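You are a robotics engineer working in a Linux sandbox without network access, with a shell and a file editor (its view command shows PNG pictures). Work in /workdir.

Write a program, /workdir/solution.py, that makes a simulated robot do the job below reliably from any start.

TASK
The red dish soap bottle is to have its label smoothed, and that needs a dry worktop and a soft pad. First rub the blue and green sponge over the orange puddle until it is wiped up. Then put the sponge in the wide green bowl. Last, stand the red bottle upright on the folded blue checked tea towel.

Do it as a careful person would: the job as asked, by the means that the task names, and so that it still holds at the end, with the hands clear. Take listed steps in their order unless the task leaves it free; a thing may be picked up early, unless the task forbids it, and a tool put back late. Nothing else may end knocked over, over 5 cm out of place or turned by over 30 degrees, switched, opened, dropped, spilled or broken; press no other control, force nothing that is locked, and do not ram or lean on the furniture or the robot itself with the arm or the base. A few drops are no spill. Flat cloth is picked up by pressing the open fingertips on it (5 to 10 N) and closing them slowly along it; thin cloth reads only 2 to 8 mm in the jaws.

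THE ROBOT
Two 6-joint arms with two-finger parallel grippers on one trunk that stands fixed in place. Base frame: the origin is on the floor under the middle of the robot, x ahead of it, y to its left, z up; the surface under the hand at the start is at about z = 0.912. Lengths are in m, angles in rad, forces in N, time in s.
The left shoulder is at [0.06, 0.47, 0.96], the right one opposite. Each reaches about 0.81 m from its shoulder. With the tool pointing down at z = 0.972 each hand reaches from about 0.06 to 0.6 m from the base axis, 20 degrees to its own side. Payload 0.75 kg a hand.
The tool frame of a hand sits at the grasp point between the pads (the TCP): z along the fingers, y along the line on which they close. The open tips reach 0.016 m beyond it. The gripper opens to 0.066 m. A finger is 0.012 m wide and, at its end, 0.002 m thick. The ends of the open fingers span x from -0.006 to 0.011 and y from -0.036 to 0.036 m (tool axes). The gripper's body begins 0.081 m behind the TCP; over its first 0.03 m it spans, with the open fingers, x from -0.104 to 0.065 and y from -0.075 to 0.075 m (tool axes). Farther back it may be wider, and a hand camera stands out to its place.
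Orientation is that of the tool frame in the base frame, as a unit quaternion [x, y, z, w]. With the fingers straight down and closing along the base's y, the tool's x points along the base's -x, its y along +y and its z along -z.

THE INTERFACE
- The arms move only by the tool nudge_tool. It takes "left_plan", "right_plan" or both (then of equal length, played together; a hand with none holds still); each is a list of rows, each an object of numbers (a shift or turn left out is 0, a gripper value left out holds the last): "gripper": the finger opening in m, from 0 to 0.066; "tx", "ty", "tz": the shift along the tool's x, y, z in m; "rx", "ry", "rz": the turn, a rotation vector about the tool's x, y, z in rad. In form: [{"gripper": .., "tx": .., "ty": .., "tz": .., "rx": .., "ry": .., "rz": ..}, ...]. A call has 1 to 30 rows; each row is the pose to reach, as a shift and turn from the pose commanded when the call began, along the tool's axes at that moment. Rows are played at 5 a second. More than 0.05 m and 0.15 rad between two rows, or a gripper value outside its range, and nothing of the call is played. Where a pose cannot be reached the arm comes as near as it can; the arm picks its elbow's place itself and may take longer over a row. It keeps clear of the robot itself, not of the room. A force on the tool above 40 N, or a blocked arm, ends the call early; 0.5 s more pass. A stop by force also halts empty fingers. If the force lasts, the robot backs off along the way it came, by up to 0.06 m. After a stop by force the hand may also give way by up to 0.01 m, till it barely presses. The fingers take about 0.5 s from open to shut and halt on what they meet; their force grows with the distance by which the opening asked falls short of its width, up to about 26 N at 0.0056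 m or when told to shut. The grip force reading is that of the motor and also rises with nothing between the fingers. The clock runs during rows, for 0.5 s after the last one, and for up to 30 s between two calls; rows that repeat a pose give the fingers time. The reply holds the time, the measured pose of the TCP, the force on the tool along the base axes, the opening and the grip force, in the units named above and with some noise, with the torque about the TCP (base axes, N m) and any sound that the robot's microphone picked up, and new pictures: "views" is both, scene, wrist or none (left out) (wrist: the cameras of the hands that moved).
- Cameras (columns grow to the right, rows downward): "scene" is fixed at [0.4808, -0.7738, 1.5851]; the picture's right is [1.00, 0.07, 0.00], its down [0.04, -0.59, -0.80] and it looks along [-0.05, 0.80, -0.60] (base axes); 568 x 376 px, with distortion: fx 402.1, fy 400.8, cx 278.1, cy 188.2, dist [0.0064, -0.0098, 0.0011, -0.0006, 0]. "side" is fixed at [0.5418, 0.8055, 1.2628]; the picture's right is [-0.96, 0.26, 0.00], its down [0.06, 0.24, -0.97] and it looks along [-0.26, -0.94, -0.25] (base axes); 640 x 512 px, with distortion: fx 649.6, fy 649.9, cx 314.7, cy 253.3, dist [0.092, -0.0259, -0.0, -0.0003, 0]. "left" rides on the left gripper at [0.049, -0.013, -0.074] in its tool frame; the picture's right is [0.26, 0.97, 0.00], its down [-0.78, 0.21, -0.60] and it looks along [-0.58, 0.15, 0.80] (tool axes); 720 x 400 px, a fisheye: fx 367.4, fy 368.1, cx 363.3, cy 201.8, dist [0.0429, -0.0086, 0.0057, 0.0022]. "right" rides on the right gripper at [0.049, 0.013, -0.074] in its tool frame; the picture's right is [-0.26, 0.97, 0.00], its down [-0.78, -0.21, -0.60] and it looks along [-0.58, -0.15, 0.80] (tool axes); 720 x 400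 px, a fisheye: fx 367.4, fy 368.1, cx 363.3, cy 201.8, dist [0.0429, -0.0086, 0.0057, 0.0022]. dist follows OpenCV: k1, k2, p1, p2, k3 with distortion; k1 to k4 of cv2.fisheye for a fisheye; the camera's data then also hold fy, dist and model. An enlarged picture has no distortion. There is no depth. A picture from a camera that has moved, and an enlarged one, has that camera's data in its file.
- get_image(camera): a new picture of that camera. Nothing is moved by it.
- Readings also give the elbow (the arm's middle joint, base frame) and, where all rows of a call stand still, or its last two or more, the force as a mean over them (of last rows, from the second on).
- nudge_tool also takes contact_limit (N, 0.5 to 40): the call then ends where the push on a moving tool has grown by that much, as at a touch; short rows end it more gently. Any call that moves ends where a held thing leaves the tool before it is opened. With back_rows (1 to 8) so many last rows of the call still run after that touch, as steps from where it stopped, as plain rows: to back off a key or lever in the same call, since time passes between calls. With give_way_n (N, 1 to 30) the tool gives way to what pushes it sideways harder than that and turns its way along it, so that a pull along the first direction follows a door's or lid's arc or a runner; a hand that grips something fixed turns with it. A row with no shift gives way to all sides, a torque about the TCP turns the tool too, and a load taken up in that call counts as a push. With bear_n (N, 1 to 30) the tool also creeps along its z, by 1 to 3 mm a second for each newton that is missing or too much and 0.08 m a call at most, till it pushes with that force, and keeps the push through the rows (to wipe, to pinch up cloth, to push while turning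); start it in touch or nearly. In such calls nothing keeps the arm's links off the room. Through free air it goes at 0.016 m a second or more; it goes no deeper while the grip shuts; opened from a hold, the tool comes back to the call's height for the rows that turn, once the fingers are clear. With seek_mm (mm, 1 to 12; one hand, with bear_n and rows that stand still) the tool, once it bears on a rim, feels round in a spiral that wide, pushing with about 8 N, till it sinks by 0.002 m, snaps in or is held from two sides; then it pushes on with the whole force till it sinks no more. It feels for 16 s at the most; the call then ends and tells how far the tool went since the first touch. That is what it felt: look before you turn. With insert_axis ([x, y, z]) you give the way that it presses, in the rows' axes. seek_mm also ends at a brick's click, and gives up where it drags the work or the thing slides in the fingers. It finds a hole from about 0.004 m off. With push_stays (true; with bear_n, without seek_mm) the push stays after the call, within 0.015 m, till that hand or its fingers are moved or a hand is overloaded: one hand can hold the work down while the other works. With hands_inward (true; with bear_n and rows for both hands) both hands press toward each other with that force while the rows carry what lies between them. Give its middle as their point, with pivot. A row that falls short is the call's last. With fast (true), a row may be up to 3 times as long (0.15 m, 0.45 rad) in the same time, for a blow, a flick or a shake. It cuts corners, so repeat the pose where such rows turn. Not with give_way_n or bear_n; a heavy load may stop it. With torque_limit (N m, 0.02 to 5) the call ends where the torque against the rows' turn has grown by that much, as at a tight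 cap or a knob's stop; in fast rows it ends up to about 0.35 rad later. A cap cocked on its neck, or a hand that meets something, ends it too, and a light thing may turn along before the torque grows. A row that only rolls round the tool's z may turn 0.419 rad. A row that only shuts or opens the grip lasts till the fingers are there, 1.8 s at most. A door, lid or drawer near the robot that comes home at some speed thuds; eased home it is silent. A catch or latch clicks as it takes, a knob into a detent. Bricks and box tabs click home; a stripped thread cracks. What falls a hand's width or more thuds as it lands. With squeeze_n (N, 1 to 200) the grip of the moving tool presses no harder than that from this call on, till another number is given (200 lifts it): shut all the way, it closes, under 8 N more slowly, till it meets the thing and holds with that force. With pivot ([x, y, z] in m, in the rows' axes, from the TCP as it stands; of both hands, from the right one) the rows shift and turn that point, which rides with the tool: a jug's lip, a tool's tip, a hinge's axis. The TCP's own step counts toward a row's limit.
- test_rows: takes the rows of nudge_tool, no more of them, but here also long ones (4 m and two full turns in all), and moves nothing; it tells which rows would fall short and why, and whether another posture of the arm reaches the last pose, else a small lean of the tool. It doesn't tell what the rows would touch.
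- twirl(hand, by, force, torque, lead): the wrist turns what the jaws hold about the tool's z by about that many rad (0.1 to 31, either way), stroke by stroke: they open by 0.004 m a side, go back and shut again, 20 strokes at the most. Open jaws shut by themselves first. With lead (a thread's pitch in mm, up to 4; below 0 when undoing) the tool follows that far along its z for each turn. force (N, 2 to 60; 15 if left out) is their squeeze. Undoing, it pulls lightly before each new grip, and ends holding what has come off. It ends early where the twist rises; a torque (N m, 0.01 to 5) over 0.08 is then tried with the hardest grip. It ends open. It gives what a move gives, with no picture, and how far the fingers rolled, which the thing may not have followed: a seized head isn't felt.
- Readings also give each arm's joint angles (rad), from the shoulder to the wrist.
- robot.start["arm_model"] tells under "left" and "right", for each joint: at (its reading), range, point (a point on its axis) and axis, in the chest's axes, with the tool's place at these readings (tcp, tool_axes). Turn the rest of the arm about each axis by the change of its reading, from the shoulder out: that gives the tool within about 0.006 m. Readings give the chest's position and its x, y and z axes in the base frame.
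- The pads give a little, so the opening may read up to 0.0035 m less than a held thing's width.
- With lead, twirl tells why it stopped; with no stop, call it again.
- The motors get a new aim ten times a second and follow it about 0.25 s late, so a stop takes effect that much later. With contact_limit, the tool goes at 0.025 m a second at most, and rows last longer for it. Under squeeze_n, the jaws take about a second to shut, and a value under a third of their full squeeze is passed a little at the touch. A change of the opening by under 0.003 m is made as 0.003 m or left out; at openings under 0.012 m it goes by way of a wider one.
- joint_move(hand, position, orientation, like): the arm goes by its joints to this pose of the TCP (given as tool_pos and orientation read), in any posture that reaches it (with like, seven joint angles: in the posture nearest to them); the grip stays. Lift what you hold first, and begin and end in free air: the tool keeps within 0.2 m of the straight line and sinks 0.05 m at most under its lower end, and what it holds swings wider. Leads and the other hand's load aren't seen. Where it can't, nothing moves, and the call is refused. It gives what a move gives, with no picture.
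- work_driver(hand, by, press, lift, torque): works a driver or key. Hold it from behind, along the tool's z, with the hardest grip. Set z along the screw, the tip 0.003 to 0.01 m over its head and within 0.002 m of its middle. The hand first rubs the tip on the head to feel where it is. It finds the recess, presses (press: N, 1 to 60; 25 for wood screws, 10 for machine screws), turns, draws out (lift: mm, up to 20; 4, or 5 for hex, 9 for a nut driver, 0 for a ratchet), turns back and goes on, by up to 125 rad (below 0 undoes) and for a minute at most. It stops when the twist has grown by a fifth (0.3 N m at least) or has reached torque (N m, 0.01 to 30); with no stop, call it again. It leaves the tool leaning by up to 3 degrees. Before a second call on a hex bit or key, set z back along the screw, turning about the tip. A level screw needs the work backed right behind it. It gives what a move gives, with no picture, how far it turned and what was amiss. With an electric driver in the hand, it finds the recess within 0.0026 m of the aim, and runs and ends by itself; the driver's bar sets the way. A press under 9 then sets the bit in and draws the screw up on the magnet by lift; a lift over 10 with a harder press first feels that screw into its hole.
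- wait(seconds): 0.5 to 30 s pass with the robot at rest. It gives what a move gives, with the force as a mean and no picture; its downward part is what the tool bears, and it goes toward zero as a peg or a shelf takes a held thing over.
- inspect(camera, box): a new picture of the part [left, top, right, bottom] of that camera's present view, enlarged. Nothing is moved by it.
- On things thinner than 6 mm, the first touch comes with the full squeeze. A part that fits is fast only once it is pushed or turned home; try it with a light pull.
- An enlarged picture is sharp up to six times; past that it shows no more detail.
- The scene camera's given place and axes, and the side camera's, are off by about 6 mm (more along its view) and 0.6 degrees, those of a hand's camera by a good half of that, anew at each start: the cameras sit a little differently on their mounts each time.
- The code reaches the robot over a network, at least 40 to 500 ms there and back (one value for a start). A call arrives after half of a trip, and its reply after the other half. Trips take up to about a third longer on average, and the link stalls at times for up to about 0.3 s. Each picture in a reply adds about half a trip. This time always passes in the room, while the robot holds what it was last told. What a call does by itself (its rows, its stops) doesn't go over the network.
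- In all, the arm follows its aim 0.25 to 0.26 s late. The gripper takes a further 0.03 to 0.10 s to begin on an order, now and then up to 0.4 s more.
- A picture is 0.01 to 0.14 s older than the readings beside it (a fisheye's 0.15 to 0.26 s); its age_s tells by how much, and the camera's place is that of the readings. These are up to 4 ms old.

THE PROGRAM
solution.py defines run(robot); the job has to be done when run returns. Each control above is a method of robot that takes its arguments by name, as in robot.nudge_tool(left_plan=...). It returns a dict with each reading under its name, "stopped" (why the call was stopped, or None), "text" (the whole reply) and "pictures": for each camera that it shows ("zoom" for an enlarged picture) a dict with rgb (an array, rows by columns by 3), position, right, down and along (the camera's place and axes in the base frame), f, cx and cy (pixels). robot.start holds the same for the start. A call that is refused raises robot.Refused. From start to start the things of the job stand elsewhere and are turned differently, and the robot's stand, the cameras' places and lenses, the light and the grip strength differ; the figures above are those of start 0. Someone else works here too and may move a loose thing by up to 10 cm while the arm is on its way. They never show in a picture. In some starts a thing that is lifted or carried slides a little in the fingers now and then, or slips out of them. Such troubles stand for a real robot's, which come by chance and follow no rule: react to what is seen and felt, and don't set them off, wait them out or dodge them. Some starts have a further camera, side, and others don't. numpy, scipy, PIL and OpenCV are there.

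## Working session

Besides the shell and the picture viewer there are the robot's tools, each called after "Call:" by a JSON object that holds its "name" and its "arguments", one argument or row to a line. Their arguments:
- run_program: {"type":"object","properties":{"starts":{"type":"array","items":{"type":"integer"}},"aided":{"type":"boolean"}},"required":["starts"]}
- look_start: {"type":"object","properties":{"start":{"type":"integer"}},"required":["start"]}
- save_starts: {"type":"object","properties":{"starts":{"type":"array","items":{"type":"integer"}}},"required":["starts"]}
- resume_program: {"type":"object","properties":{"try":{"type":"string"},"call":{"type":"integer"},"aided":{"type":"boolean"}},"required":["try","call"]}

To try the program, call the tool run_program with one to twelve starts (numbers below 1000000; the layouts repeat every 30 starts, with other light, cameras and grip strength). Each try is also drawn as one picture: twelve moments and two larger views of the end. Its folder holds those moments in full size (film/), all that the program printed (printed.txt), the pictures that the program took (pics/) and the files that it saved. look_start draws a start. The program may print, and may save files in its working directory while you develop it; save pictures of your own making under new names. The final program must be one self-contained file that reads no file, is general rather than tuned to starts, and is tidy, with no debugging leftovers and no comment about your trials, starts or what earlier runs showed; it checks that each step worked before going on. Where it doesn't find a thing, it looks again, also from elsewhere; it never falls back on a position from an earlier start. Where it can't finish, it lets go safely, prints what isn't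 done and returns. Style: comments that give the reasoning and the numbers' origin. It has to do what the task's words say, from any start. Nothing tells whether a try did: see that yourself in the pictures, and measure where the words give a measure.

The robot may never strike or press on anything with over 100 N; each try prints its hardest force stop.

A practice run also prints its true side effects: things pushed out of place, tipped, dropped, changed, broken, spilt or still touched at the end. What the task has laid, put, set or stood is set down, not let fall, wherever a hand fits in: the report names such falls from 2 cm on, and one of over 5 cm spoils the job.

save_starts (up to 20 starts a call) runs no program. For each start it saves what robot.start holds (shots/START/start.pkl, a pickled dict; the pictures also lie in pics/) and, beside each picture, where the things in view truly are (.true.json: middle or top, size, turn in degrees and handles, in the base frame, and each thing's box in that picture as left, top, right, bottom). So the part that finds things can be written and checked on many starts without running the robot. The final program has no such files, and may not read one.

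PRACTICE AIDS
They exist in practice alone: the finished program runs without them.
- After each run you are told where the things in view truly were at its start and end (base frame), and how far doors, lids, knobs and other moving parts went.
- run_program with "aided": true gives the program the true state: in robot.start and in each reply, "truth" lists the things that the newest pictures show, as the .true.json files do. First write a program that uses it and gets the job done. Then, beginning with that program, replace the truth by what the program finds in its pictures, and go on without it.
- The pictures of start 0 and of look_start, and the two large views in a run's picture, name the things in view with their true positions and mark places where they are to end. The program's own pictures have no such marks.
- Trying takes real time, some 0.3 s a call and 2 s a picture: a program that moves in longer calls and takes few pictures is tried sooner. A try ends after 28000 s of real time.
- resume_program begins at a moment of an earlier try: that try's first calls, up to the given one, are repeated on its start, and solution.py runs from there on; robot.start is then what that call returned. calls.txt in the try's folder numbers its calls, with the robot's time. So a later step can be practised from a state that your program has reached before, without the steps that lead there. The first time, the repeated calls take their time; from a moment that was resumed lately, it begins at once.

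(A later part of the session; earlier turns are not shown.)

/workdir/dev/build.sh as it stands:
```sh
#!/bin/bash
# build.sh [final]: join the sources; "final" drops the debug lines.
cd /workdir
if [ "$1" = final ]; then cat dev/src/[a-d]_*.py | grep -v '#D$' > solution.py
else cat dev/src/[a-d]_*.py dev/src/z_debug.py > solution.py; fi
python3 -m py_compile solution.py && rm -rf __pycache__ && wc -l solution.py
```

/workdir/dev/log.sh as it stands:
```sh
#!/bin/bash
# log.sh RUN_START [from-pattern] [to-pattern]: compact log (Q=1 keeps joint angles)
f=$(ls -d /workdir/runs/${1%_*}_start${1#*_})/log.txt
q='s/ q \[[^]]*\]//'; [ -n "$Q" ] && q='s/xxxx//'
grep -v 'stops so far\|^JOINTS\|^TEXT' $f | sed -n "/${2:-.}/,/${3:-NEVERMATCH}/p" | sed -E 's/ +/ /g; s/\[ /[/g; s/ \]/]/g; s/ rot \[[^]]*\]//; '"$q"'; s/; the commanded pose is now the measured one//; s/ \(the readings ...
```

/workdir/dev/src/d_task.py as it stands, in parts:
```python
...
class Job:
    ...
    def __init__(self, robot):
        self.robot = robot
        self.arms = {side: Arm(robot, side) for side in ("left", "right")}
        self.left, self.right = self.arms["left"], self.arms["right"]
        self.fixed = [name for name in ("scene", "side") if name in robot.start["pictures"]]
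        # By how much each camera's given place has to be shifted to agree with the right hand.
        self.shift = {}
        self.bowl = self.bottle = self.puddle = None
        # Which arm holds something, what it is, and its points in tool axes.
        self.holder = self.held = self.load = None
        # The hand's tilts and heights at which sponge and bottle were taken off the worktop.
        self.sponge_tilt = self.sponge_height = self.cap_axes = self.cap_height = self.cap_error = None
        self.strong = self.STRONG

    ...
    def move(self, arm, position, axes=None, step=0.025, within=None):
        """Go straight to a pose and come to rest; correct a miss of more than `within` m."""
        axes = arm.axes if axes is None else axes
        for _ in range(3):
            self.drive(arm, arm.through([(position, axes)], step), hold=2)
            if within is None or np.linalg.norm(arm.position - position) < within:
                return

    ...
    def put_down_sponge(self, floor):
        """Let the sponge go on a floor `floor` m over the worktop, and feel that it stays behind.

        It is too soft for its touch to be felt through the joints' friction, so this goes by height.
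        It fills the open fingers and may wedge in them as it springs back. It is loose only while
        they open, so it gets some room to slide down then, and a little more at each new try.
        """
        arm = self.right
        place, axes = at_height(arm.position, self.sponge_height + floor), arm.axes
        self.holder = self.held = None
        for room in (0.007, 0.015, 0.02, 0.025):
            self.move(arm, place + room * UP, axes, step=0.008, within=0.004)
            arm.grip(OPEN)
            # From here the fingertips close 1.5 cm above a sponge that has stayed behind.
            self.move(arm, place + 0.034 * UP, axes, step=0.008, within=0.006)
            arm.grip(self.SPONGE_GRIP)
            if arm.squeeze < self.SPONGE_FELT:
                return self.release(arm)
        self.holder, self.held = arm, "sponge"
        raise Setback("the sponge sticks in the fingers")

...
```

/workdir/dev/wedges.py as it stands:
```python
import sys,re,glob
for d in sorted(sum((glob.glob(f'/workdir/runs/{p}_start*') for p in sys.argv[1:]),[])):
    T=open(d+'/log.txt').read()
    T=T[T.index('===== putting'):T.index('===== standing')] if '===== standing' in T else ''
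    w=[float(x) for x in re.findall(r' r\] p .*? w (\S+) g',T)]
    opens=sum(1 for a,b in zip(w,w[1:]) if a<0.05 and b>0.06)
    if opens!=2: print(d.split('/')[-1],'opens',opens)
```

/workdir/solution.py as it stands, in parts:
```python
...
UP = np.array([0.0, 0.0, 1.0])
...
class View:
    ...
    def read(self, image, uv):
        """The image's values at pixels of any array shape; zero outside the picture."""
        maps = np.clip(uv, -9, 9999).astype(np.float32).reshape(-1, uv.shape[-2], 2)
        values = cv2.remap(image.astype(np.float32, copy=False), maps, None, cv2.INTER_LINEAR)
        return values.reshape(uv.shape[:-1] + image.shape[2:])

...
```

Call:
{"name": "resume_program", "arguments": {
  "try": "024_start46",
  "call": 65,
  "aided": true
}}

```text
start 46: the program ran to its end; ended at 138 s after 16 calls; force stops 0; side effects: none; picture: runs/030_start46/film.png
truly, at the start (base frame, m): block sponge middle [0.324, -0.193, 0.928]; pasta bowl middle [0.6, -0.2, 0.934], turned -90.0 degrees; dish soap squeeze bottle middle [0.527, -0.031, 1.024], turned 84.0 degrees; tea towel middle [0.468, 0.25, 0.915], its own corners [[0.343, 0.092, 0.913], [0.348, 0.093, 0.915], [0.347, 0.1, 0.916], [0.347, 0.105, 0.918]], 26% lying open; dishwasher program dial middle [0.285, -0.395, 0.795], turned to 0.0 degrees (shut 0.0, open 240.0); tumbler middle [0.44, -0.54, 0.958], turned -90.0 degrees
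truly, at the end (base frame, m): block sponge middle [0.602, -0.204, 0.937]; pasta bowl middle [0.6, -0.201, 0.934], turned -91.0 degrees; dish soap squeeze bottle middle [0.527, -0.031, 1.024], turned 84.0 degrees; tea towel middle [0.468, 0.25, 0.915], its own corners [[0.343, 0.092, 0.913], [0.348, 0.093, 0.915], [0.347, 0.1, 0.916], [0.347, 0.105, 0.918]], 26% lying open; measuring jug middle [0.84, -0.22, 0.984], turned -60.0 degrees; saucepan lid middle [0.803, -0.416, 1.027], turned -130.0 degrees; saucepan middle [0.75, -0.48, 0.961], turned -130.0 degrees; tumbler middle [0.44, -0.54, 0.958], turned -90.0 degrees; dial middle [0.91, -0.35, 0.96], turned to 0.0 degrees (shut 0.0, open 355.0); kitchen timer middle [0.91, -0.35, 0.929], turned -90.0 degrees; colander middle [0.79, 0.08, 0.974], turned -80.0 degrees; vacuum flask middle [0.58, -0.64, 1.038], turned -90.0 degrees; flask cup middle [0.58, -0.64, 1.144], turned -90.0 degrees
truly, parts that move: dishwasher program dial turns from 0 (shut) to 240 (open) degrees: 0 at the start, 0 to 0 on the way, 0 at the end; top left unit drawer slides from 0 (shut) to 600 (open) mm: 0 at the start, 0 to 0 on the way, 0 at the end; dial turns from 0 (shut) to 355 (open) degrees: 0 at the start, 0 to 0 on the way, 0 at the end
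SNAP grip 0.066 [0.605, -0.212, 0.939] top 0.961 rel [  6.  -2. -12.] yaw 4.7 g 0.7 z 0.9507
SNAP grip 0.038 [0.608, -0.209, 0.963] top 0.989 rel [  5.  -0. -15.] yaw 4.3 g 6.0 z 0.9783
SNAP grip 0.066 [0.606, -0.211, 0.94] top 0.961 rel [  3.  -1. -24.] yaw 5.9 g 0.2 z 0.9643
SNAP grip 0.038 [0.602, -0.204, 0.937] top 0.955 rel [  5.   6. -41.] yaw 1.0 g 0.1 z 0.978
SNAP grip 0.066 [0.602, -0.204, 0.937] top 0.955 rel [  5.   6. -44.] yaw 0.9 g 0.0 z 0.9809
```

```bash
cd /workdir && python3 - <<'EOF'
p='dev/src/d_task.py'; s=open(p).read()
s=s.replace("for room in (0.007, 0.015, 0.02, 0.025):","for room in (0.007, 0.016, 0.023, 0.03):")
s=s.replace("""            # From here the fingertips close 1.5 cm above a sponge that has stayed behind.
            self.move(arm, place + 0.034 * UP""","""            # From here the fingers close above a sponge that has stayed behind, even if it leans.
            self.move(arm, place + 0.039 * UP""")
open(p,'w').write(s)
EOF
dev/build.sh; sed -i 's/for name in ("scene", "side") if name in robot.start/for name in ("scene",) if name in robot.start/' solution.py; grep -n 'self.fixed = ' solution.py
```

```text
1491 solution.py
807:        self.fixed = [name for name in ("scene",) if name in robot.start["pictures"]]
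```

Call:
{"name": "run_program", "arguments": {
  "starts": [420,421,422,423,424,425,426,427,428,429,430,431],
  "aided": true
}}

```text
start 420: the program ran to its end; ended at 152 s after 103 calls; force stops 0; side effects: none; picture: runs/031_start420/film.png
truly, at the start (base frame, m): block sponge middle [0.28, -0.316, 0.928]; pasta bowl middle [0.55, -0.2, 0.934], turned -90.0 degrees; dish soap squeeze bottle middle [0.483, 0.019, 1.024], turned -1.0 degrees; tea towel middle [0.418, 0.25, 0.915], its own corners [[0.293, 0.092, 0.913], [0.298, 0.093, 0.915], [0.297, 0.1, 0.916], [0.297, 0.105, 0.918]], 26% lying open; tumbler middle [0.39, -0.54, 0.958], turned -90.0 degrees; top left unit drawer middle [0.506, 0.17, 0.776], slid to 0.0 (shut 0.0, open 0.6)
truly, at the end (base frame, m): block sponge middle [0.553, -0.197, 0.938]; pasta bowl middle [0.55, -0.2, 0.934], turned -90.0 degrees; dish soap squeeze bottle middle [0.423, 0.26, 1.027], turned 15.0 degrees; tea towel middle [0.418, 0.25, 0.915], its own corners [[0.293, 0.092, 0.913], [0.298, 0.093, 0.915], [0.297, 0.1, 0.916], [0.297, 0.105, 0.918]], 26% lying open; dishwasher program dial middle [0.235, -0.395, 0.795], turned to 0.0 degrees (shut 0.0, open 240.0); tumbler middle [0.39, -0.54, 0.958], turned -90.0 degrees
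truly, parts that move: top left unit drawer slides from 0 (shut) to 600 (open) mm: 0 at the start, 0 to 0 on the way, 0 at the end; second left unit drawer slides from 0 (shut) to 600 (open) mm: 0 at the start, 0 to 0 on the way, 0 at the end; dial turns from 0 (shut) to 355 (open) degrees: 0 at the start, 0 to 0 on the way, 0 at the end; dishwasher program dial turns from 0 (shut) to 240 (open) degrees: 0 at the start, 0 to 0 on the way, 0 at the end
Done: the puddle is wiped up, the sponge is in the bowl, and the bottle stands on the towel.

start 421: the program ran to its end; ended at 193 s after 114 calls; force stops 0; side effects: none; picture: runs/031_start421/film.png
truly, at the start (base frame, m): block sponge middle [0.333, -0.234, 0.928]; pasta bowl middle [0.6, -0.2, 0.934], turned -90.0 degrees; dish soap squeeze bottle middle [0.492, 0.023, 1.024], turned 85.0 degrees; tea towel middle [0.468, 0.25, 0.915], its own corners [[0.343, 0.092, 0.913], [0.348, 0.093, 0.915], [0.347, 0.1, 0.916], [0.347, 0.105, 0.918]], 26% lying open; dishwasher program dial middle [0.285, -0.395, 0.795], turned to 0.0 degrees (shut 0.0, open 240.0)
truly, at the end (base frame, m): block sponge middle [0.602, -0.193, 0.938]; pasta bowl middle [0.6, -0.2, 0.934], turned -90.0 degrees; dish soap squeeze bottle middle [0.475, 0.252, 1.027], turned 104.0 degrees; tea towel middle [0.468, 0.25, 0.915], its own corners [[0.343, 0.092, 0.913], [0.348, 0.093, 0.915], [0.347, 0.1, 0.916], [0.347, 0.105, 0.918]], 26% lying open; dishwasher program dial middle [0.285, -0.395, 0.795], turned to 0.0 degrees (shut 0.0, open 240.0); tumbler middle [0.44, -0.54, 0.958], turned -90.0 degrees
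truly, parts that move: dishwasher program dial turns from 0 (shut) to 240 (open) degrees: 0 at the start, 0 to 0 on the way, 0 at the end; top left unit drawer slides from 0 (shut) to 600 (open) mm: 0 at the start, 0 to 0 on the way, 0 at the end; second left unit drawer slides from 0 (shut) to 600 (open) mm: 0 at the start, 0 to 0 on the way, 0 at the end; dial turns from 0 (shut) to 355 (open) degrees: 0 at the start, 0 to 0 on the way, 0 at the end
Done: the puddle is wiped up, the sponge is in the bowl, and the bottle stands on the towel.

start 422: the program ran to its end; ended at 197 s after 148 calls; force stops 0; side effects: block sponge was let fall 2 cm into its place; picture: runs/031_start422/film.png
truly, at the start (base frame, m): block sponge middle [0.303, -0.248, 0.928]; pasta bowl middle [0.55, -0.15, 0.934], turned -90.0 degrees; dish soap squeeze bottle middle [0.526, 0.047, 1.024], turned -71.0 degrees; tea towel middle [0.418, 0.3, 0.915], its own corners [[0.293, 0.142, 0.913], [0.298, 0.143, 0.915], [0.297, 0.15, 0.916], [0.297, 0.155, 0.918]], 26% lying open; dishwasher program dial middle [0.235, -0.345, 0.795], turned to 0.0 degrees (shut 0.0, open 240.0)
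truly, at the end (base frame, m): block sponge middle [0.548, -0.151, 0.937]; pasta bowl middle [0.55, -0.15, 0.934], turned -90.0 degrees; dish soap squeeze bottle middle [0.416, 0.286, 1.027], turned -58.0 degrees; tea towel middle [0.418, 0.3, 0.915], its own corners [[0.293, 0.142, 0.913], [0.298, 0.143, 0.915], [0.297, 0.15, 0.916], [0.297, 0.155, 0.918]], 26% lying open; dishwasher program dial middle [0.235, -0.345, 0.795], turned to 0.0 degrees (shut 0.0, open 240.0); tumbler middle [0.39, -0.49, 0.958], turned -90.0 degrees
truly, parts that move: dishwasher program dial turns from 0 (shut) to 240 (open) degrees: 0 at the start, 0 to 0 on the way, 0 at the end; top left unit drawer slides from 0 (shut) to 600 (open) mm: 0 at the start, 0 to 0 on the way, 0 at the end; dishwasher power button slides from 0 (shut) to 2 (open) mm: -0 at the start, -0 to -0 on the way, -0 at the end; dishwasher start button slides from 0 (shut) to 2 (open) mm: -0 at the start, -0 to -0 on the way, -0 at the end; second left unit drawer slides from 0 (shut) to 600 (open) mm: 0 at the start, 0 to 0 on the way, 0 at the end; dial turns from 0 (shut) to 355 (open) degrees: 0 at the start, 0 to 0 on the way, 0 at the end
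Setback: the bottle has slid in the fingers.
Setback: the bottle slipped out of the fingers.
Done: the puddle is wiped up, the sponge is in the bowl, and the bottle stands on the towel.

start 423: the program ran to its end; ended at 234 s after 144 calls; force stops 0; side effects: none; picture: runs/031_start423/film.png
truly, at the start (base frame, m): block sponge middle [0.467, -0.315, 0.928]; pasta bowl middle [0.65, -0.25, 0.934], turned -90.0 degrees; dish soap squeeze bottle middle [0.63, -0.084, 1.024], turned -2.0 degrees; tea towel middle [0.518, 0.2, 0.915], its own corners [[0.393, 0.042, 0.913], [0.398, 0.043, 0.915], [0.397, 0.05, 0.916], [0.397, 0.055, 0.918]], 26% lying open; dishwasher program dial middle [0.335, -0.445, 0.795], turned to 0.0 degrees (shut 0.0, open 240.0)
truly, at the end (base frame, m): block sponge middle [0.652, -0.246, 0.937]; pasta bowl middle [0.65, -0.25, 0.934], turned -90.0 degrees; dish soap squeeze bottle middle [0.527, 0.198, 1.027], turned 27.0 degrees; tea towel middle [0.518, 0.2, 0.915], its own corners [[0.393, 0.042, 0.913], [0.398, 0.043, 0.915], [0.397, 0.05, 0.916], [0.397, 0.055, 0.918]], 26% lying open; dishwasher program dial middle [0.335, -0.445, 0.795], turned to 0.0 degrees (shut 0.0, open 240.0); tumbler middle [0.49, -0.59, 0.958], turned -90.0 degrees
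truly, parts that move: dishwasher program dial turns from 0 (shut) to 240 (open) degrees: 0 at the start, 0 to 0 on the way, 0 at the end; top left unit drawer slides from 0 (shut) to 600 (open) mm: 0 at the start, 0 to 0 on the way, 0 at the end; second left unit drawer slides from 0 (shut) to 600 (open) mm: 0 at the start, 0 to 0 on the way, 0 at the end; dial turns from 0 (shut) to 355 (open) degrees: 0 at the start, 0 to 0 on the way, 0 at the end
Done: the puddle is wiped up, the sponge is in the bowl, and the bottle stands on the towel.

start 424: the program ran to its end; ended at 205 s after 130 calls; force stops 0; side effects: none; picture: runs/031_start424/film.png
truly, at the start (base frame, m): block sponge middle [0.339, -0.168, 0.928]; pasta bowl middle [0.6, -0.2, 0.934], turned -90.0 degrees; dish soap squeeze bottle middle [0.563, -0.024, 1.024], turned 101.0 degrees; tea towel middle [0.468, 0.25, 0.915], its own corners [[0.343, 0.092, 0.913], [0.348, 0.093, 0.915], [0.347, 0.1, 0.916], [0.347, 0.105, 0.918]], 26% lying open; dishwasher program dial middle [0.285, -0.395, 0.795], turned to 0.0 degrees (shut 0.0, open 240.0)
truly, at the end (base frame, m): block sponge middle [0.6, -0.199, 0.937]; pasta bowl middle [0.6, -0.2, 0.934], turned -90.0 degrees; dish soap squeeze bottle middle [0.494, 0.244, 1.028], turned 130.0 degrees; tea towel middle [0.468, 0.25, 0.915], its own corners [[0.343, 0.092, 0.913], [0.348, 0.093, 0.915], [0.347, 0.1, 0.916], [0.347, 0.105, 0.918]], 26% lying open; dishwasher program dial middle [0.285, -0.395, 0.795], turned to 0.0 degrees (shut 0.0, open 240.0); tumbler middle [0.44, -0.54, 0.958], turned -90.0 degrees
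truly, parts that move: dishwasher program dial turns from 0 (shut) to 240 (open) degrees: 0 at the start, 0 to 0 on the way, 0 at the end; top left unit drawer slides from 0 (shut) to 600 (open) mm: 0 at the start, 0 to 0 on the way, 0 at the end; second left unit drawer slides from 0 (shut) to 600 (open) mm: 0 at the start, 0 to 0 on the way, 0 at the end; dial turns from 0 (shut) to 355 (open) degrees: 0 at the start, 0 to 0 on the way, 0 at the end
Done: the puddle is wiped up, the sponge is in the bowl, and the bottle stands on the towel.

start 425: the program ran to its end; ended at 206 s after 119 calls; force stops 0; side effects: none; picture: runs/031_start425/film.png
truly, at the start (base frame, m): block sponge middle [0.332, -0.26, 0.928]; pasta bowl middle [0.55, -0.15, 0.934], turned -90.0 degrees; dish soap squeeze bottle middle [0.467, 0.081, 1.024], turned -121.0 degrees; tea towel middle [0.418, 0.3, 0.915], its own corners [[0.293, 0.142, 0.913], [0.298, 0.143, 0.915], [0.297, 0.15, 0.916], [0.297, 0.155, 0.918]], 26% lying open; tumbler middle [0.39, -0.49, 0.958], turned -90.0 degrees
truly, at the end (base frame, m): block sponge middle [0.552, -0.149, 0.937]; pasta bowl middle [0.55, -0.15, 0.934], turned -90.0 degrees; dish soap squeeze bottle middle [0.417, 0.296, 1.027], turned -102.0 degrees; tea towel middle [0.418, 0.3, 0.915], its own corners [[0.293, 0.142, 0.913], [0.298, 0.143, 0.915], [0.297, 0.15, 0.916], [0.298, 0.155, 0.918]], 26% lying open; tumbler middle [0.39, -0.49, 0.958], turned -90.0 degrees; dishwasher program dial middle [0.235, -0.345, 0.795], turned to 0.0 degrees (shut 0.0, open 240.0)
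truly, parts that move: top left unit drawer slides from 0 (shut) to 600 (open) mm: 0 at the start, 0 to 0 on the way, 0 at the end; dishwasher program dial turns from 0 (shut) to 240 (open) degrees: 0 at the start, 0 to 0 on the way, 0 at the end; second left unit drawer slides from 0 (shut) to 600 (open) mm: 0 at the start, 0 to 0 on the way, 0 at the end; dial turns from 0 (shut) to 355 (open) degrees: 0 at the start, 0 to 0 on the way, 0 at the end
Setback: the bottle isn't where it was.
Done: the puddle is wiped up, the sponge is in the bowl, and the bottle stands on the towel.

start 426: the program ran to its end; ended at 228 s after 153 calls; force stops 0; side effects: none; picture: runs/031_start426/film.png
truly, at the start (base frame, m): block sponge middle [0.488, -0.197, 0.928]; pasta bowl middle [0.65, -0.2, 0.934], turned -90.0 degrees; dish soap squeeze bottle middle [0.638, 0.029, 1.024], turned 169.0 degrees; tea towel middle [0.518, 0.25, 0.915], its own corners [[0.393, 0.092, 0.913], [0.398, 0.093, 0.915], [0.397, 0.1, 0.916], [0.397, 0.105, 0.918]], 26% lying open; dishwasher program dial middle [0.335, -0.395, 0.795], turned to 0.0 degrees (shut 0.0, open 240.0)
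truly, at the end (base frame, m): block sponge middle [0.654, -0.203, 0.937]; pasta bowl middle [0.652, -0.205, 0.934], turned -97.0 degrees; dish soap squeeze bottle middle [0.539, 0.246, 1.027], turned -174.0 degrees; tea towel middle [0.518, 0.25, 0.915], its own corners [[0.393, 0.092, 0.913], [0.398, 0.093, 0.915], [0.397, 0.1, 0.916], [0.397, 0.105, 0.918]], 26% lying open; dishwasher program dial middle [0.335, -0.395, 0.795], turned to 0.0 degrees (shut 0.0, open 240.0); tumbler middle [0.49, -0.54, 0.958], turned -90.0 degrees
truly, parts that move: dishwasher program dial turns from 0 (shut) to 240 (open) degrees: 0 at the start, 0 to 0 on the way, 0 at the end; top left unit drawer slides from 0 (shut) to 600 (open) mm: 0 at the start, 0 to 0 on the way, 0 at the end; second left unit drawer slides from 0 (shut) to 600 (open) mm: 0 at the start, 0 to 0 on the way, 0 at the end; dial turns from 0 (shut) to 355 (open) degrees: 0 at the start, 0 to 0 on the way, 0 at the end
Done: the puddle is wiped up, the sponge is in the bowl, and the bottle stands on the towel.

start 427: the program ran to its end; ended at 177 s after 118 calls; force stops 0; side effects: none; picture: runs/031_start427/film.png
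truly, at the start (base frame, m): block sponge middle [0.364, -0.32, 0.928]; pasta bowl middle [0.65, -0.25, 0.934], turned -90.0 degrees; dish soap squeeze bottle middle [0.588, -0.03, 1.024], turned 148.0 degrees; tea towel middle [0.518, 0.2, 0.915], its own corners [[0.393, 0.042, 0.913], [0.398, 0.043, 0.915], [0.397, 0.05, 0.916], [0.397, 0.055, 0.918]], 26% lying open
truly, at the end (base frame, m): block sponge middle [0.65, -0.246, 0.937]; pasta bowl middle [0.65, -0.25, 0.934], turned -90.0 degrees; dish soap squeeze bottle middle [0.524, 0.191, 1.027], turned 167.0 degrees; tea towel middle [0.518, 0.2, 0.915], its own corners [[0.393, 0.042, 0.913], [0.398, 0.043, 0.915], [0.397, 0.05, 0.916], [0.397, 0.055, 0.918]], 26% lying open; dishwasher program dial middle [0.335, -0.445, 0.795], turned to 0.0 degrees (shut 0.0, open 240.0); tumbler middle [0.49, -0.59, 0.958], turned -90.0 degrees
truly, parts that move: dishwasher program dial turns from 0 (shut) to 240 (open) degrees: 0 at the start, 0 to 0 on the way, 0 at the end; top left unit drawer slides from 0 (shut) to 600 (open) mm: 0 at the start, 0 to 0 on the way, 0 at the end; dishwasher power button slides from 0 (shut) to 2 (open) mm: -0 at the start, -0 to -0 on the way, -0 at the end; dishwasher start button slides from 0 (shut) to 2 (open) mm: -0 at the start, -0 to -0 on the way, -0 at the end; second left unit drawer slides from 0 (shut) to 600 (open) mm: 0 at the start, 0 to 0 on the way, 0 at the end; dial turns from 0 (shut) to 355 (open) degrees: 0 at the start, 0 to 0 on the way, 0 at the end
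Done: the puddle is wiped up, the sponge is in the bowl, and the bottle stands on the towel.

start 428: the program ran to its end; ended at 185 s after 131 calls; force stops 0; side effects: none; picture: runs/031_start428/film.png
truly, at the start (base frame, m): block sponge middle [0.406, -0.136, 0.928]; pasta bowl middle [0.65, -0.15, 0.934], turned -90.0 degrees; dish soap squeeze bottle middle [0.58, 0.028, 1.024], turned 15.0 degrees; tea towel middle [0.518, 0.3, 0.915], its own corners [[0.393, 0.142, 0.913], [0.398, 0.143, 0.915], [0.397, 0.15, 0.916], [0.397, 0.155, 0.918]], 26% lying open; dishwasher program dial middle [0.335, -0.345, 0.795], turned to 0.0 degrees (shut 0.0, open 240.0)
truly, at the end (base frame, m): block sponge middle [0.664, -0.145, 0.943]; pasta bowl middle [0.65, -0.15, 0.934], turned -90.0 degrees; dish soap squeeze bottle middle [0.544, 0.315, 1.027], turned 41.0 degrees; tea towel middle [0.518, 0.3, 0.915], its own corners [[0.393, 0.142, 0.913], [0.398, 0.143, 0.915], [0.397, 0.15, 0.916], [0.397, 0.155, 0.918]], 26% lying open; dishwasher program dial middle [0.335, -0.345, 0.795], turned to 0.0 degrees (shut 0.0, open 240.0); tumbler middle [0.49, -0.49, 0.958], turned -90.0 degrees
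truly, parts that move: dishwasher program dial turns from 0 (shut) to 240 (open) degrees: 0 at the start, 0 to 0 on the way, 0 at the end; top left unit drawer slides from 0 (shut) to 600 (open) mm: 0 at the start, 0 to 0 on the way, 0 at the end; second left unit drawer slides from 0 (shut) to 600 (open) mm: 0 at the start, 0 to 0 on the way, 0 at the end; dial turns from 0 (shut) to 355 (open) degrees: 0 at the start, 0 to 0 on the way, 0 at the end
Done: the puddle is wiped up, the sponge is in the bowl, and the bottle stands on the towel.

start 429: the program ran to its end; ended at 190 s after 124 calls; force stops 0; side effects: none; picture: runs/031_start429/film.png
truly, at the start (base frame, m): block sponge middle [0.306, -0.244, 0.928]; pasta bowl middle [0.6, -0.15, 0.934], turned -90.0 degrees; dish soap squeeze bottle middle [0.531, 0.086, 1.024], turned -10.0 degrees; tea towel middle [0.468, 0.3, 0.915], its own corners [[0.343, 0.142, 0.913], [0.348, 0.143, 0.915], [0.347, 0.15, 0.916], [0.347, 0.155, 0.918]], 26% lying open; dishwasher program dial middle [0.285, -0.345, 0.795], turned to 0.0 degrees (shut 0.0, open 240.0)
truly, at the end (base frame, m): block sponge middle [0.602, -0.146, 0.937]; pasta bowl middle [0.6, -0.15, 0.934], turned -90.0 degrees; dish soap squeeze bottle middle [0.512, 0.302, 1.027], turned -2.0 degrees; tea towel middle [0.468, 0.3, 0.915], its own corners [[0.343, 0.142, 0.913], [0.348, 0.143, 0.915], [0.347, 0.15, 0.916], [0.347, 0.155, 0.918]], 26% lying open; dishwasher program dial middle [0.285, -0.345, 0.795], turned to 0.0 degrees (shut 0.0, open 240.0); tumbler middle [0.44, -0.49, 0.958], turned -90.0 degrees
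truly, parts that move: dishwasher program dial turns from 0 (shut) to 240 (open) degrees: 0 at the start, 0 to 0 on the way, 0 at the end; top left unit drawer slides from 0 (shut) to 600 (open) mm: 0 at the start, 0 to 0 on the way, 0 at the end; dishwasher power button slides from 0 (shut) to 2 (open) mm: -0 at the start, -0 to -0 on the way, -0 at the end; dishwasher start button slides from 0 (shut) to 2 (open) mm: -0 at the start, -0 to -0 on the way, -0 at the end; second left unit drawer slides from 0 (shut) to 600 (open) mm: 0 at the start, 0 to 0 on the way, 0 at the end; dial turns from 0 (shut) to 355 (open) degrees: 0 at the start, 0 to 0 on the way, 0 at the end
Done: the puddle is wiped up, the sponge is in the bowl, and the bottle stands on the towel.

start 430: the program ran to its end; ended at 274 s after 194 calls; force stops 0; side effects: none; picture: runs/031_start430/film.png
truly, at the start (base frame, m): block sponge middle [0.377, -0.235, 0.928]; pasta bowl middle [0.65, -0.2, 0.934], turned -90.0 degrees; dish soap squeeze bottle middle [0.601, 0.043, 1.024], turned -174.0 degrees; tea towel middle [0.518, 0.25, 0.915], its own corners [[0.393, 0.092, 0.913], [0.398, 0.093, 0.915], [0.397, 0.1, 0.916], [0.397, 0.105, 0.918]], 26% lying open; dishwasher program dial middle [0.335, -0.395, 0.795], turned to 0.0 degrees (shut 0.0, open 240.0)
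truly, at the end (base frame, m): block sponge middle [0.662, -0.202, 0.941]; pasta bowl middle [0.65, -0.2, 0.934], turned -90.0 degrees; dish soap squeeze bottle middle [0.527, 0.251, 1.027], turned -155.0 degrees; tea towel middle [0.518, 0.25, 0.915], its own corners [[0.393, 0.092, 0.913], [0.398, 0.093, 0.915], [0.397, 0.1, 0.916], [0.397, 0.105, 0.918]], 26% lying open; dishwasher program dial middle [0.335, -0.395, 0.795], turned to 0.0 degrees (shut 0.0, open 240.0); tumbler middle [0.49, -0.54, 0.958], turned -90.0 degrees
truly, parts that move: dishwasher program dial turns from 0 (shut) to 240 (open) degrees: 0 at the start, 0 to 0 on the way, 0 at the end; top left unit drawer slides from 0 (shut) to 600 (open) mm: 0 at the start, 0 to 0 on the way, 0 at the end; second left unit drawer slides from 0 (shut) to 600 (open) mm: 0 at the start, 0 to 0 on the way, 0 at the end; dial turns from 0 (shut) to 355 (open) degrees: 0 at the start, 0 to 0 on the way, 0 at the end
Setback: the bottle slipped out of the fingers.
Done: the puddle is wiped up, the sponge is in the bowl, and the bottle stands on the towel.

start 431: the program ran to its end; ended at 186 s after 123 calls; force stops 0; side effects: none; picture: runs/031_start431/film.png
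truly, at the start (base frame, m): block sponge middle [0.355, -0.325, 0.928]; pasta bowl middle [0.65, -0.25, 0.934], turned -90.0 degrees; dish soap squeeze bottle middle [0.604, -0.078, 1.024], turned 165.0 degrees; tea towel middle [0.518, 0.2, 0.915], its own corners [[0.393, 0.042, 0.913], [0.398, 0.043, 0.915], [0.397, 0.05, 0.916], [0.397, 0.055, 0.918]], 26% lying open; dishwasher program dial middle [0.335, -0.445, 0.795], turned to 0.0 degrees (shut 0.0, open 240.0)
truly, at the end (base frame, m): block sponge middle [0.653, -0.251, 0.937]; pasta bowl middle [0.65, -0.25, 0.934], turned -90.0 degrees; dish soap squeeze bottle middle [0.523, 0.191, 1.027], turned -170.0 degrees; tea towel middle [0.518, 0.2, 0.915], its own corners [[0.393, 0.042, 0.913], [0.398, 0.043, 0.915], [0.397, 0.05, 0.916], [0.397, 0.055, 0.918]], 26% lying open; dishwasher program dial middle [0.335, -0.445, 0.795], turned to 0.0 degrees (shut 0.0, open 240.0); tumbler middle [0.49, -0.59, 0.958], turned -90.0 degrees
truly, parts that move: dishwasher program dial turns from 0 (shut) to 240 (open) degrees: 0 at the start, 0 to 0 on the way, 0 at the end; top left unit drawer slides from 0 (shut) to 600 (open) mm: 0 at the start, 0 to 0 on the way, 0 at the end; dishwasher power button slides from 0 (shut) to 2 (open) mm: -0 at the start, -0 to -0 on the way, -0 at the end; dishwasher start button slides from 0 (shut) to 2 (open) mm: -0 at the start, -0 to -0 on the way, -0 at the end; second left unit drawer slides from 0 (shut) to 600 (open) mm: 0 at the start, 0 to 0 on the way, 0 at the end; dial turns from 0 (shut) to 355 (open) degrees: 0 at the start, 0 to 0 on the way, 0 at the end
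Done: the puddle is wiped up, the sponge is in the bowl, and the bottle stands on the towel.
```

```bash
cd /workdir && python3 dev/wedges.py 031; dev/log.sh 031_422 "wiping up" "standing the" | cut -c1-170 | grep -v '^bowl\|^bottle\|^dirt' | sed -n '8,60p'; echo; dev/log.sh 031_429 "standing the" | cut -c1-170 | grep -v '^cap \[\|back 0' | grep -v ' [lr]\] p'; dev/log.sh 031_429 . "wiping up" | grep -v ' [lr]\] p'
```

```text
sponge 0.07 miss [3.5 5.6 0.5] [0.3041 -0.265 0.9155] yaw -1.8 lean [-3.3 1.5] fit 1.00
 [20.4 r] p [0.2917 -0.2518 0.9795] err [0.7 -0.5 -0.] F [-0.9, 1.1, 6.1] w 0.0659 g 0.1 
sponge 0.041 miss [0.9 2.7 0.5] [0.3057 -0.2628 0.916] yaw -1.8 lean [-3.4 1.5] fit 1.00
 [26.1 r] p [0.3059 -0.2747 0.9453] err [0.1 -0.1 0.2] F [-0.3, 1.4, 6.0] w 0.0659 g 0.0 
sponge in [-0.0019 0.0013 0.0068] [0.3101 -0.2753 0.913] yaw -0.3 lean [-3.2 1.2] fit 1.00
 [27.9 r] p [0.3072 -0.2749 0.9456] err [1.3 -0.2 0.3] F [-0.3, 3.6, 1.6] w 0.0378 g 5.8 stopped in row 2: the held thing left the tool 
 [29.4 r] p [0.3078 -0.2748 0.9626] err [0.6 0.1 -1.] F [2.6, 1.2, -8.7] w 0.0374 g 5.0 
lanes 57.415285829246876 0.0 76 0.0049815335598972135
 [32.9 r] p [0.3508 -0.0811 0.965] err [-0.5 0.1 -0.6] F [-9.3, -11.4, -2.9] w 0.0374 g 4.9 
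 [34.4 r] p [0.3495 -0.0821 0.9448] err [-1.8 -0.9 0.2] F [0.1, 2.3, 8.1] w 0.0374 g 5.3 
 [41.0 r] p [0.3197 0.006 0.9409] err [1.6 1.8 -3.7] F [9.6, 15.7, 2.9] w 0.0376 g 5.5 
 [47.6 r] p [0.3801 -0.0343 0.9482] err [-2.7 -2. 3.6] F [-2.9, -5.7, -2.5] w 0.0374 g 4.6 
 [51.5 r] p [0.4074 -0.0202 0.9453] err [0.5 1.9 0.7] F [-13.0, -12.6, -1.4] w 0.0374 g 5.4 
 [53.3 r] p [0.4076 -0.0212 0.954] err [0.2 -1. -11.6] F [0.8, -0.4, -7.6] w 0.0374 g 5.0 
 [54.6 r] p [0.4075 -0.0197 0.9645] err [0.1 0.5 -1.1] F [1.5, 1.9, -7.3] w 0.0374 g 5.0 
 [57.4 r] p [0.2754 -0.1336 0.9674] err [-0. -0.7 1.8] F [9.0, 11.4, 0.1] w 0.0374 g 5.0 
 [58.8 l] p [0.2119 0.2086 1.1612] err [1.7 -1.7 -0.8] F [-3.8, 9.9, -11.0] w 0.0659 g 0.1 
===== putting the sponge in the bowl
 travel right route 1 gap 0.026 wanted 0.023
 [62.2 r] p [0.3867 -0.2657 0.971] err [1. 1.9 5.4] F [-9.4, -4.7, -1.9] w 0.0374 g 5.0 
 [63.9 r] p [0.3854 -0.268 1.0062] err [-0.3 -0.4 -1.4] F [3.2, 0.8, -7.1] w 0.0374 g 4.4 
 [66.8 r] p [0.5116 -0.1882 1.0083] err [-0.7 0.7 0.7] F [-15.0, -9.7, -4.8] w 0.0374 g 4.9 
 [69.0 r] p [0.5467 -0.1682 0.9749] err [-0.3 -1.3 -0.7] F [-16.5, -8.8, -2.1] w 0.0374 g 4.8 
 [70.5 r] p [0.5463 -0.1687 0.9612] err [-0.4 -0.5 -1.4] F [2.3, 0.4, 5.4] w 0.0374 g 5.0 
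 [72.3 r] p [0.546 -0.1683 0.9605] err [-0.3 0.4 -0.7] F [-1.1, 0.3, 3.8] w 0.0659 g 0.0 
 [74.2 r] p [0.5487 -0.1683 0.9853] err [2. -0.1 -9.3] F [0.9, 1.1, -8.3] w 0.0659 g 0.1 
 [75.7 r] p [0.5477 -0.1684 0.995] err [1. -0.2 0.4] F [2.1, 1.8, -8.0] w 0.0659 g 0.1 
 [77.5 r] p [0.548 -0.1681 0.9967] err [0.3 0.3 1.7] F [2.0, 1.0, -7.1] w 0.038 g 0.2 
 [80.1 r] p [0.5481 -0.1676 0.9971] err [0.1 0.5 0.4] F [4.7, 2.5, 3.3] w 0.0659 g 0.0 
 [82.3 r] p [0.5256 -0.1819 1.0625] err [-0. -0.2 0.6] F [4.3, 3.6, -5.3] w 0.0659 g 0.1 
 [85.4 r] p [0.2183 -0.2183 1.1643] err [-3.3 -1.1 2.3] F [1.6, 1.4, -7.6] w 0.0659 g 0.0 
blue in bowl scene 0.0016398164
===== standing the bottle on the towel

===== standing the bottle on the towel
bottle by scene [0.5386 0.1049 0.912] yaw 162.5 fit 0.50
bottle by left [0.5692 0.0612 0.912] yaw -18.1 fit 0.80
towel by scene [0.47 0.312 0.912] yaw 88.0 fit 0.65
bowl by scene [0.6031 -0.1349 0.912] fit 1.00
plan left [0.5692 0.0612] -> [0.47 0.312] 1.46 r 0.653 -> 0.439
gripped [0.5461 0.1073 0.912] yaw 156.1 fit 0.48
cap error [0.0059 -0.056]
plan left [0.5461 0.1073] -> [0.47 0.312] 1.22 r 0.607 -> 0.439
towel by scene [0.47 0.312 0.912] yaw 88.0 fit 0.50
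towel by right [0.506 0.312 0.912] yaw 84.0 fit 0.58
plan left [0.47 0.312] -> [0.506 0.312] 1.04 r 0.439 -> 0.473
towel by scene [0.47 0.312 0.912] yaw 88.0 fit 0.48
towel by right [0.506 0.312 0.912] yaw 84.0 fit 0.63
bottle by scene [0.5253 0.3136 0.912] yaw 10.4 fit 0.75
towel by scene [0.47 0.312 0.912] yaw 88.0 fit 0.52
towel by left [0.494 0.292 0.912] yaw 84.0 fit 0.58
Done: the puddle is wiped up, the sponge is in the bowl, and the bottle stands on the towel.
===== finding the puddle
bottle by scene [0.5382 0.0968 0.912] yaw -6.8 fit 0.47
bottle by left [0.5711 0.0505 0.912] yaw -2.9 fit 0.64
bowl by scene [0.6091 -0.136 0.912] fit 1.00
puddle by scene [0.4088 0.0118 0.912] fit 1.00
puddle close [0.404 0.0092 0.912] fit 1.00
puddle offset 0.7303921580314636 [-0.006 0.0012 0.]
===== wiping up the puddle
bottle by scene [0.5326 0.0983 0.912] yaw -6.7 fit 0.47
bottle by left [0.5645 0.0539 0.912] yaw -4.6 fit 0.64
bowl by scene [0.6032 -0.1349 0.912] fit 1.00
sponge by scene [0.3098 -0.2292 0.912] yaw 24.4 fit 1.00
grasp Grasp(flip=0.0, side=1, tilt=np.float64(0.4886921905584123), along=0.0) 0.060759436809713074
sponge first [0.2997 -0.2358 0.9188] yaw 23.1 lean [3.5 0.8] fit 1.00
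grasp Grasp(flip=0.0, side=1, tilt=np.float64(0.4886921905584123), along=0.0) -0.03577520570861847
sponge 0.07 miss [-0.4 2. -0.2] [0.3008 -0.2377 0.9176] yaw 22.8 lean [2.2 0.2] fit 1.00
sponge 0.041 miss [0.5 -1.4 0.6] [0.3003 -0.2377 0.9166] yaw 22.8 lean [3.1 0.6] fit 1.00
sponge in [-0.0008 0.0012 0.0011] [0.3067 -0.2482 0.9175] yaw 23.5 lean [2.4 -0.4] fit 1.00
bottle by scene [0.5322 0.0979 0.912] yaw 173.6 fit 0.46
bottle by left [0.5622 0.0539 0.912] yaw 123.7 fit 0.69
bowl by scene [0.6032 -0.1349 0.912] fit 1.00
lanes 54.32476005744345 0.0 107 0.015256483650059837
dirt scene 1.0 0.61294395
dirt left 1.0 0.01956855
bottle by scene [0.5325 0.0982 0.912] yaw -6.9 fit 0.47
bottle by left [0.5623 0.0538 0.912] yaw 123.6 fit 0.70
bowl by scene [0.6032 -0.1349 0.912] fit 1.00
lanes 53.47485602264688 0.0 34 0.02023813930078996
dirt scene 1.0 0.058285713
dirt left 1.0 0.018808315
===== putting the sponge in the bowl
bowl by scene [0.6032 -0.1349 0.912] fit 1.00
bottle by scene [0.5386 0.1048 0.912] yaw 162.4 fit 0.49
bottle by left [0.57 0.0607 0.912] yaw -18.2 fit 0.77
 travel right route 1 gap 0.028 wanted 0.025
bowl by scene [0.6032 -0.1347 0.912] fit 1.00
bowl by scene [0.6033 -0.1346 0.912] fit 0.98
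bowl by scene [0.6032 -0.1349 0.912] fit 1.00
blue in bowl scene 0.0010625351
===== standing the bottle on the towel
bottle by scene [0.5386 0.1049 0.912] yaw 162.5 fit 0.50
bottle by left [0.5692 0.0612 0.912] yaw -18.1 fit 0.80
towel by scene [0.47 0.312 0.912] yaw 88.0 fit 0.65
bowl by scene [0.6031 -0.1349 0.912] fit 1.00
plan left [0.5692 0.0612] -> [0.47 0.312] 1.46 r 0.653 -> 0.439
cap [0.5447 0.0921 0.9163] yaw -20.3 lean [2.8 -3.5] fit 0.98
cap [0.5419 0.0873 0.9176] yaw -19.1 lean [2.5 -4.7] fit 0.87
 back 0.09 miss [3.6 -4.1 0.]
cap [0.5426 0.0885 0.9166] yaw -19.3 lean [2.5 -4.7] fit 0.76
 back 0.04 miss [2.5 -1.1 -0.6]
cap [0.5456 0.0882 0.9156] yaw -19.4 lean [2.2 -5.5] fit 0.66
 back 0.0 miss [-0.6 1.3 -1.4]
gripped [0.5461 0.1073 0.912] yaw 156.1 fit 0.48
cap error [0.0059 -0.056]
plan left [0.5461 0.1073] -> [0.47 0.312] 1.22 r 0.607 -> 0.439
towel by scene [0.47 0.312 0.912] yaw 88.0 fit 0.50
towel by right [0.506 0.312 0.912] yaw 84.0 fit 0.58
plan left [0.47 0.312] -> [0.506 0.312] 1.04 r 0.439 -> 0.473
towel by scene [0.47 0.312 0.912] yaw 88.0 fit 0.48
towel by right [0.506 0.312 0.912] yaw 84.0 fit 0.63
bottle by scene [0.5253 0.3136 0.912] yaw 10.4 fit 0.75
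towel by scene [0.47 0.312 0.912] yaw 88.0 fit 0.52
towel by left [0.494 0.292 0.912] yaw 84.0 fit 0.58
Done: the puddle is wiped up, the sponge is in the bowl, and the bottle stands on the towel.
```

```bash
cd /workdir && dev/log.sh 031_425 "standing the" | cut -c1-170 | head -24;  dev/log.sh 031_426 "wiping up" "lanes" | cut -c1-170; ls runs/031_start425/dbg* runs/031_start426/dbg*
```

```text
===== standing the bottle on the towel
bottle by scene [0.4702 0.0759 0.912] yaw 63.1 fit 0.69
towel by scene [0.426 0.292 0.912] yaw 88.0 fit 0.69
bowl by scene [0.557 -0.1554 0.912] fit 1.00
plan left [0.4702 0.0759] -> [0.426 0.292] 1.22 r 0.569 -> 0.407
 [111.1 l] p [0.3637 0.1777 1.1115] err [-0.5 -0. -3.] F [-0.8, -0.8, 6.8] w 0.066 g 0.1 
cap [0.4646 0.0812 0.907] yaw 54.8 lean [-2.9 2.8] fit 0.66
 [114.0 l] p [0.3789 0.1752 1.108] err [-1.7 -1.9 -1.] F [-0.1, -0.1, 7.5] w 0.066 g 0.0 {'swing': 1}
 [115.8 l] p [0.413 0.1508 1.1049] err [2.8 0.7 -4.1] F [-9.4, 7.6, 1.3] w 0.066 g 0.1 
cap [0.4821 0.0886 0.9102] yaw 50.8 lean [-2.8 1.9] fit 0.56
 back 0.09 miss [-7.9 9.7 5.]
 [119.4 l] p [0.4596 0.1227 1.112] err [-1.4 0. -0.4] F [-10.4, 8.4, 0.1] w 0.066 g 0.2 
cap [0.4777 0.09 0.9117] yaw 47.2 lean [-2.1 2.2] fit 0.48
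 back 0.04 miss [-1.8 -1.9 -0.7]
 [123.0 l] p [0.4882 0.0965 1.1145] err [0.3 1. 0.6] F [-11.1, 8.5, -1.4] w 0.066 g 0.0 
cap [0.4801 0.0896 0.912] yaw 55.4 lean [-2.3 0.7] fit 0.51
 back 0.0 miss [0.1 -2.8 -2.1]
 [126.2 l] p [0.4857 0.0962 1.1106] err [0.9 0.4 -3.8] F [2.3, 0.6, 6.6] w 0.066 g 0.1 
cap [0.4819 0.0884 0.9119] yaw 67.4 lean [-2.7 0.5] fit 0.47
 back 0.0 miss [-3.5 -0.1 0.4]
 [129.5 l] p [0.4854 0.0942 1.1163] err [-0.5 -1.9 2.2] F [-9.6, 8.4, 0.4] w 0.066 g 0.0 
cap [0.4806 0.0885 0.9119] yaw 68.0 lean [-2.7 0.8] fit 0.44
Setback: the bottle isn't where it was.
 [133.2 l] p [0.4857 0.0938 1.117] err [0.3 -0.4 0.7] F [-7.3, 7.1, 0.3] w 0.066 g 0.1 
===== wiping up the puddle
bottle by scene [0.6438 0.0347 0.912] yaw 154.5 fit 0.86
bowl by scene [0.6561 -0.193 0.912] fit 1.00
sponge by scene [0.4919 -0.1866 0.912] yaw 88.4 fit 1.00
grasp Grasp(flip=0.0, side=-1, tilt=np.float64(0.4886921905584123), along=0.0) 14.082079409023443
 [17.4 r] p [0.4992 -0.2696 1.0529] err [-0.1 -3.2 -2.4] F [-21.0, -4.3, -7.4] w 0.066 g 0.1 
sponge first [0.4934 -0.1959 0.9178] yaw 85.9 lean [0.6 -0.5] fit 1.00
grasp Grasp(flip=0.0, side=-1, tilt=np.float64(0.4886921905584123), along=0.0) 9.398291738765503
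 [19.7 r] p [0.497 -0.2364 1.0079] err [-2.4 -0.9 -2.9] F [6.2, 0.8, 5.2] w 0.066 g 0.1 
sponge 0.07 miss [0.5 0.8 2.2] [0.4916 -0.1962 0.917] yaw 85.8 lean [0.5 -0.5] fit 1.00
 [21.6 r] p [0.5001 -0.2123 0.9838] err [0.7 0.2 2.5] F [3.7, -0.3, 6.0] w 0.066 g 0.0 
sponge 0.041 miss [-1.8 0.4 -2.9] [0.49 -0.1956 0.9167] yaw 85.8 lean [0.5 -0.1] fit 1.00
 [27.7 r] p [0.4758 -0.1945 0.9391] err [-0.7 0.5 -5.9] F [8.4, 2.3, 4.0] w 0.066 g 0.1 
sponge in [0.001 -0. -0.0053] [0.4759 -0.1973 0.9163] yaw 89.0 lean [1.1 -0.7] fit 0.92
 [29.8 r] p [0.4758 -0.1933 0.9396] err [0. 1.2 0.5] F [5.0, 1.8, 4.2] w 0.0396 g 7.5 
 [31.4 r] p [0.4777 -0.1928 0.9563] err [1.9 0.5 -1.3] F [-0.5, 0.8, -8.7] w 0.0396 g 6.9 
bottle by scene [0.6442 0.0376 0.912] yaw 165.0 fit 0.83
bowl by scene [0.6588 -0.198 0.912] fit 1.00
lanes 47.31370305957361 0.0 107 0.006455957552624585
runs/031_start425/dbg_01_puddle.jpg
runs/031_start425/dbg_02_sponge.jpg
runs/031_start425/dbg_03_sponge.jpg
runs/031_start425/dbg_04_sponge.jpg
runs/031_start425/dbg_05_sponge.jpg
runs/031_start425/dbg_06_dirt.jpg
runs/031_start425/dbg_07_dirt.jpg
runs/031_start425/dbg_08_inbowl.jpg
runs/031_start425/dbg_09_bottle.jpg
runs/031_start425/dbg_10_bottle.jpg
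runs/031_start425/dbg_11_bottle.jpg
runs/031_start425/dbg_12_bottle.jpg
runs/031_start425/dbg_13_bottle.jpg
runs/031_start425/dbg_14_bottle.jpg
runs/031_start425/dbg_15_bottle.jpg
runs/031_start425/dbg_16_bottle.jpg
runs/031_start425/dbg_17_bottle.jpg
runs/031_start425/dbg_18_bottle.jpg
runs/031_start425/dbg_19_bottle.jpg
runs/031_start426/dbg_01_puddle.jpg
runs/031_start426/dbg_02_sponge.jpg
runs/031_start426/dbg_03_sponge.jpg
runs/031_start426/dbg_04_sponge.jpg
runs/031_start426/dbg_05_sponge.jpg
runs/031_start426/dbg_06_dirt.jpg
runs/031_start426/dbg_07_dirt.jpg
runs/031_start426/dbg_08_inbowl.jpg
runs/031_start426/dbg_09_bottle.jpg
runs/031_start426/dbg_10_bottle.jpg
runs/031_start426/dbg_11_bottle.jpg
runs/031_start426/dbg_12_bottle.jpg
runs/031_start426/dbg_13_bottle.jpg
runs/031_start426/dbg_14_bottle.jpg
runs/031_start426/dbg_15_bottle.jpg
runs/031_start426/dbg_16_bottle.jpg
runs/031_start426/dbg_17_bottle.jpg
runs/031_start426/dbg_18_bottle.jpg
runs/031_start426/dbg_19_bottle.jpg
runs/031_start426/dbg_20_bottle.jpg
```

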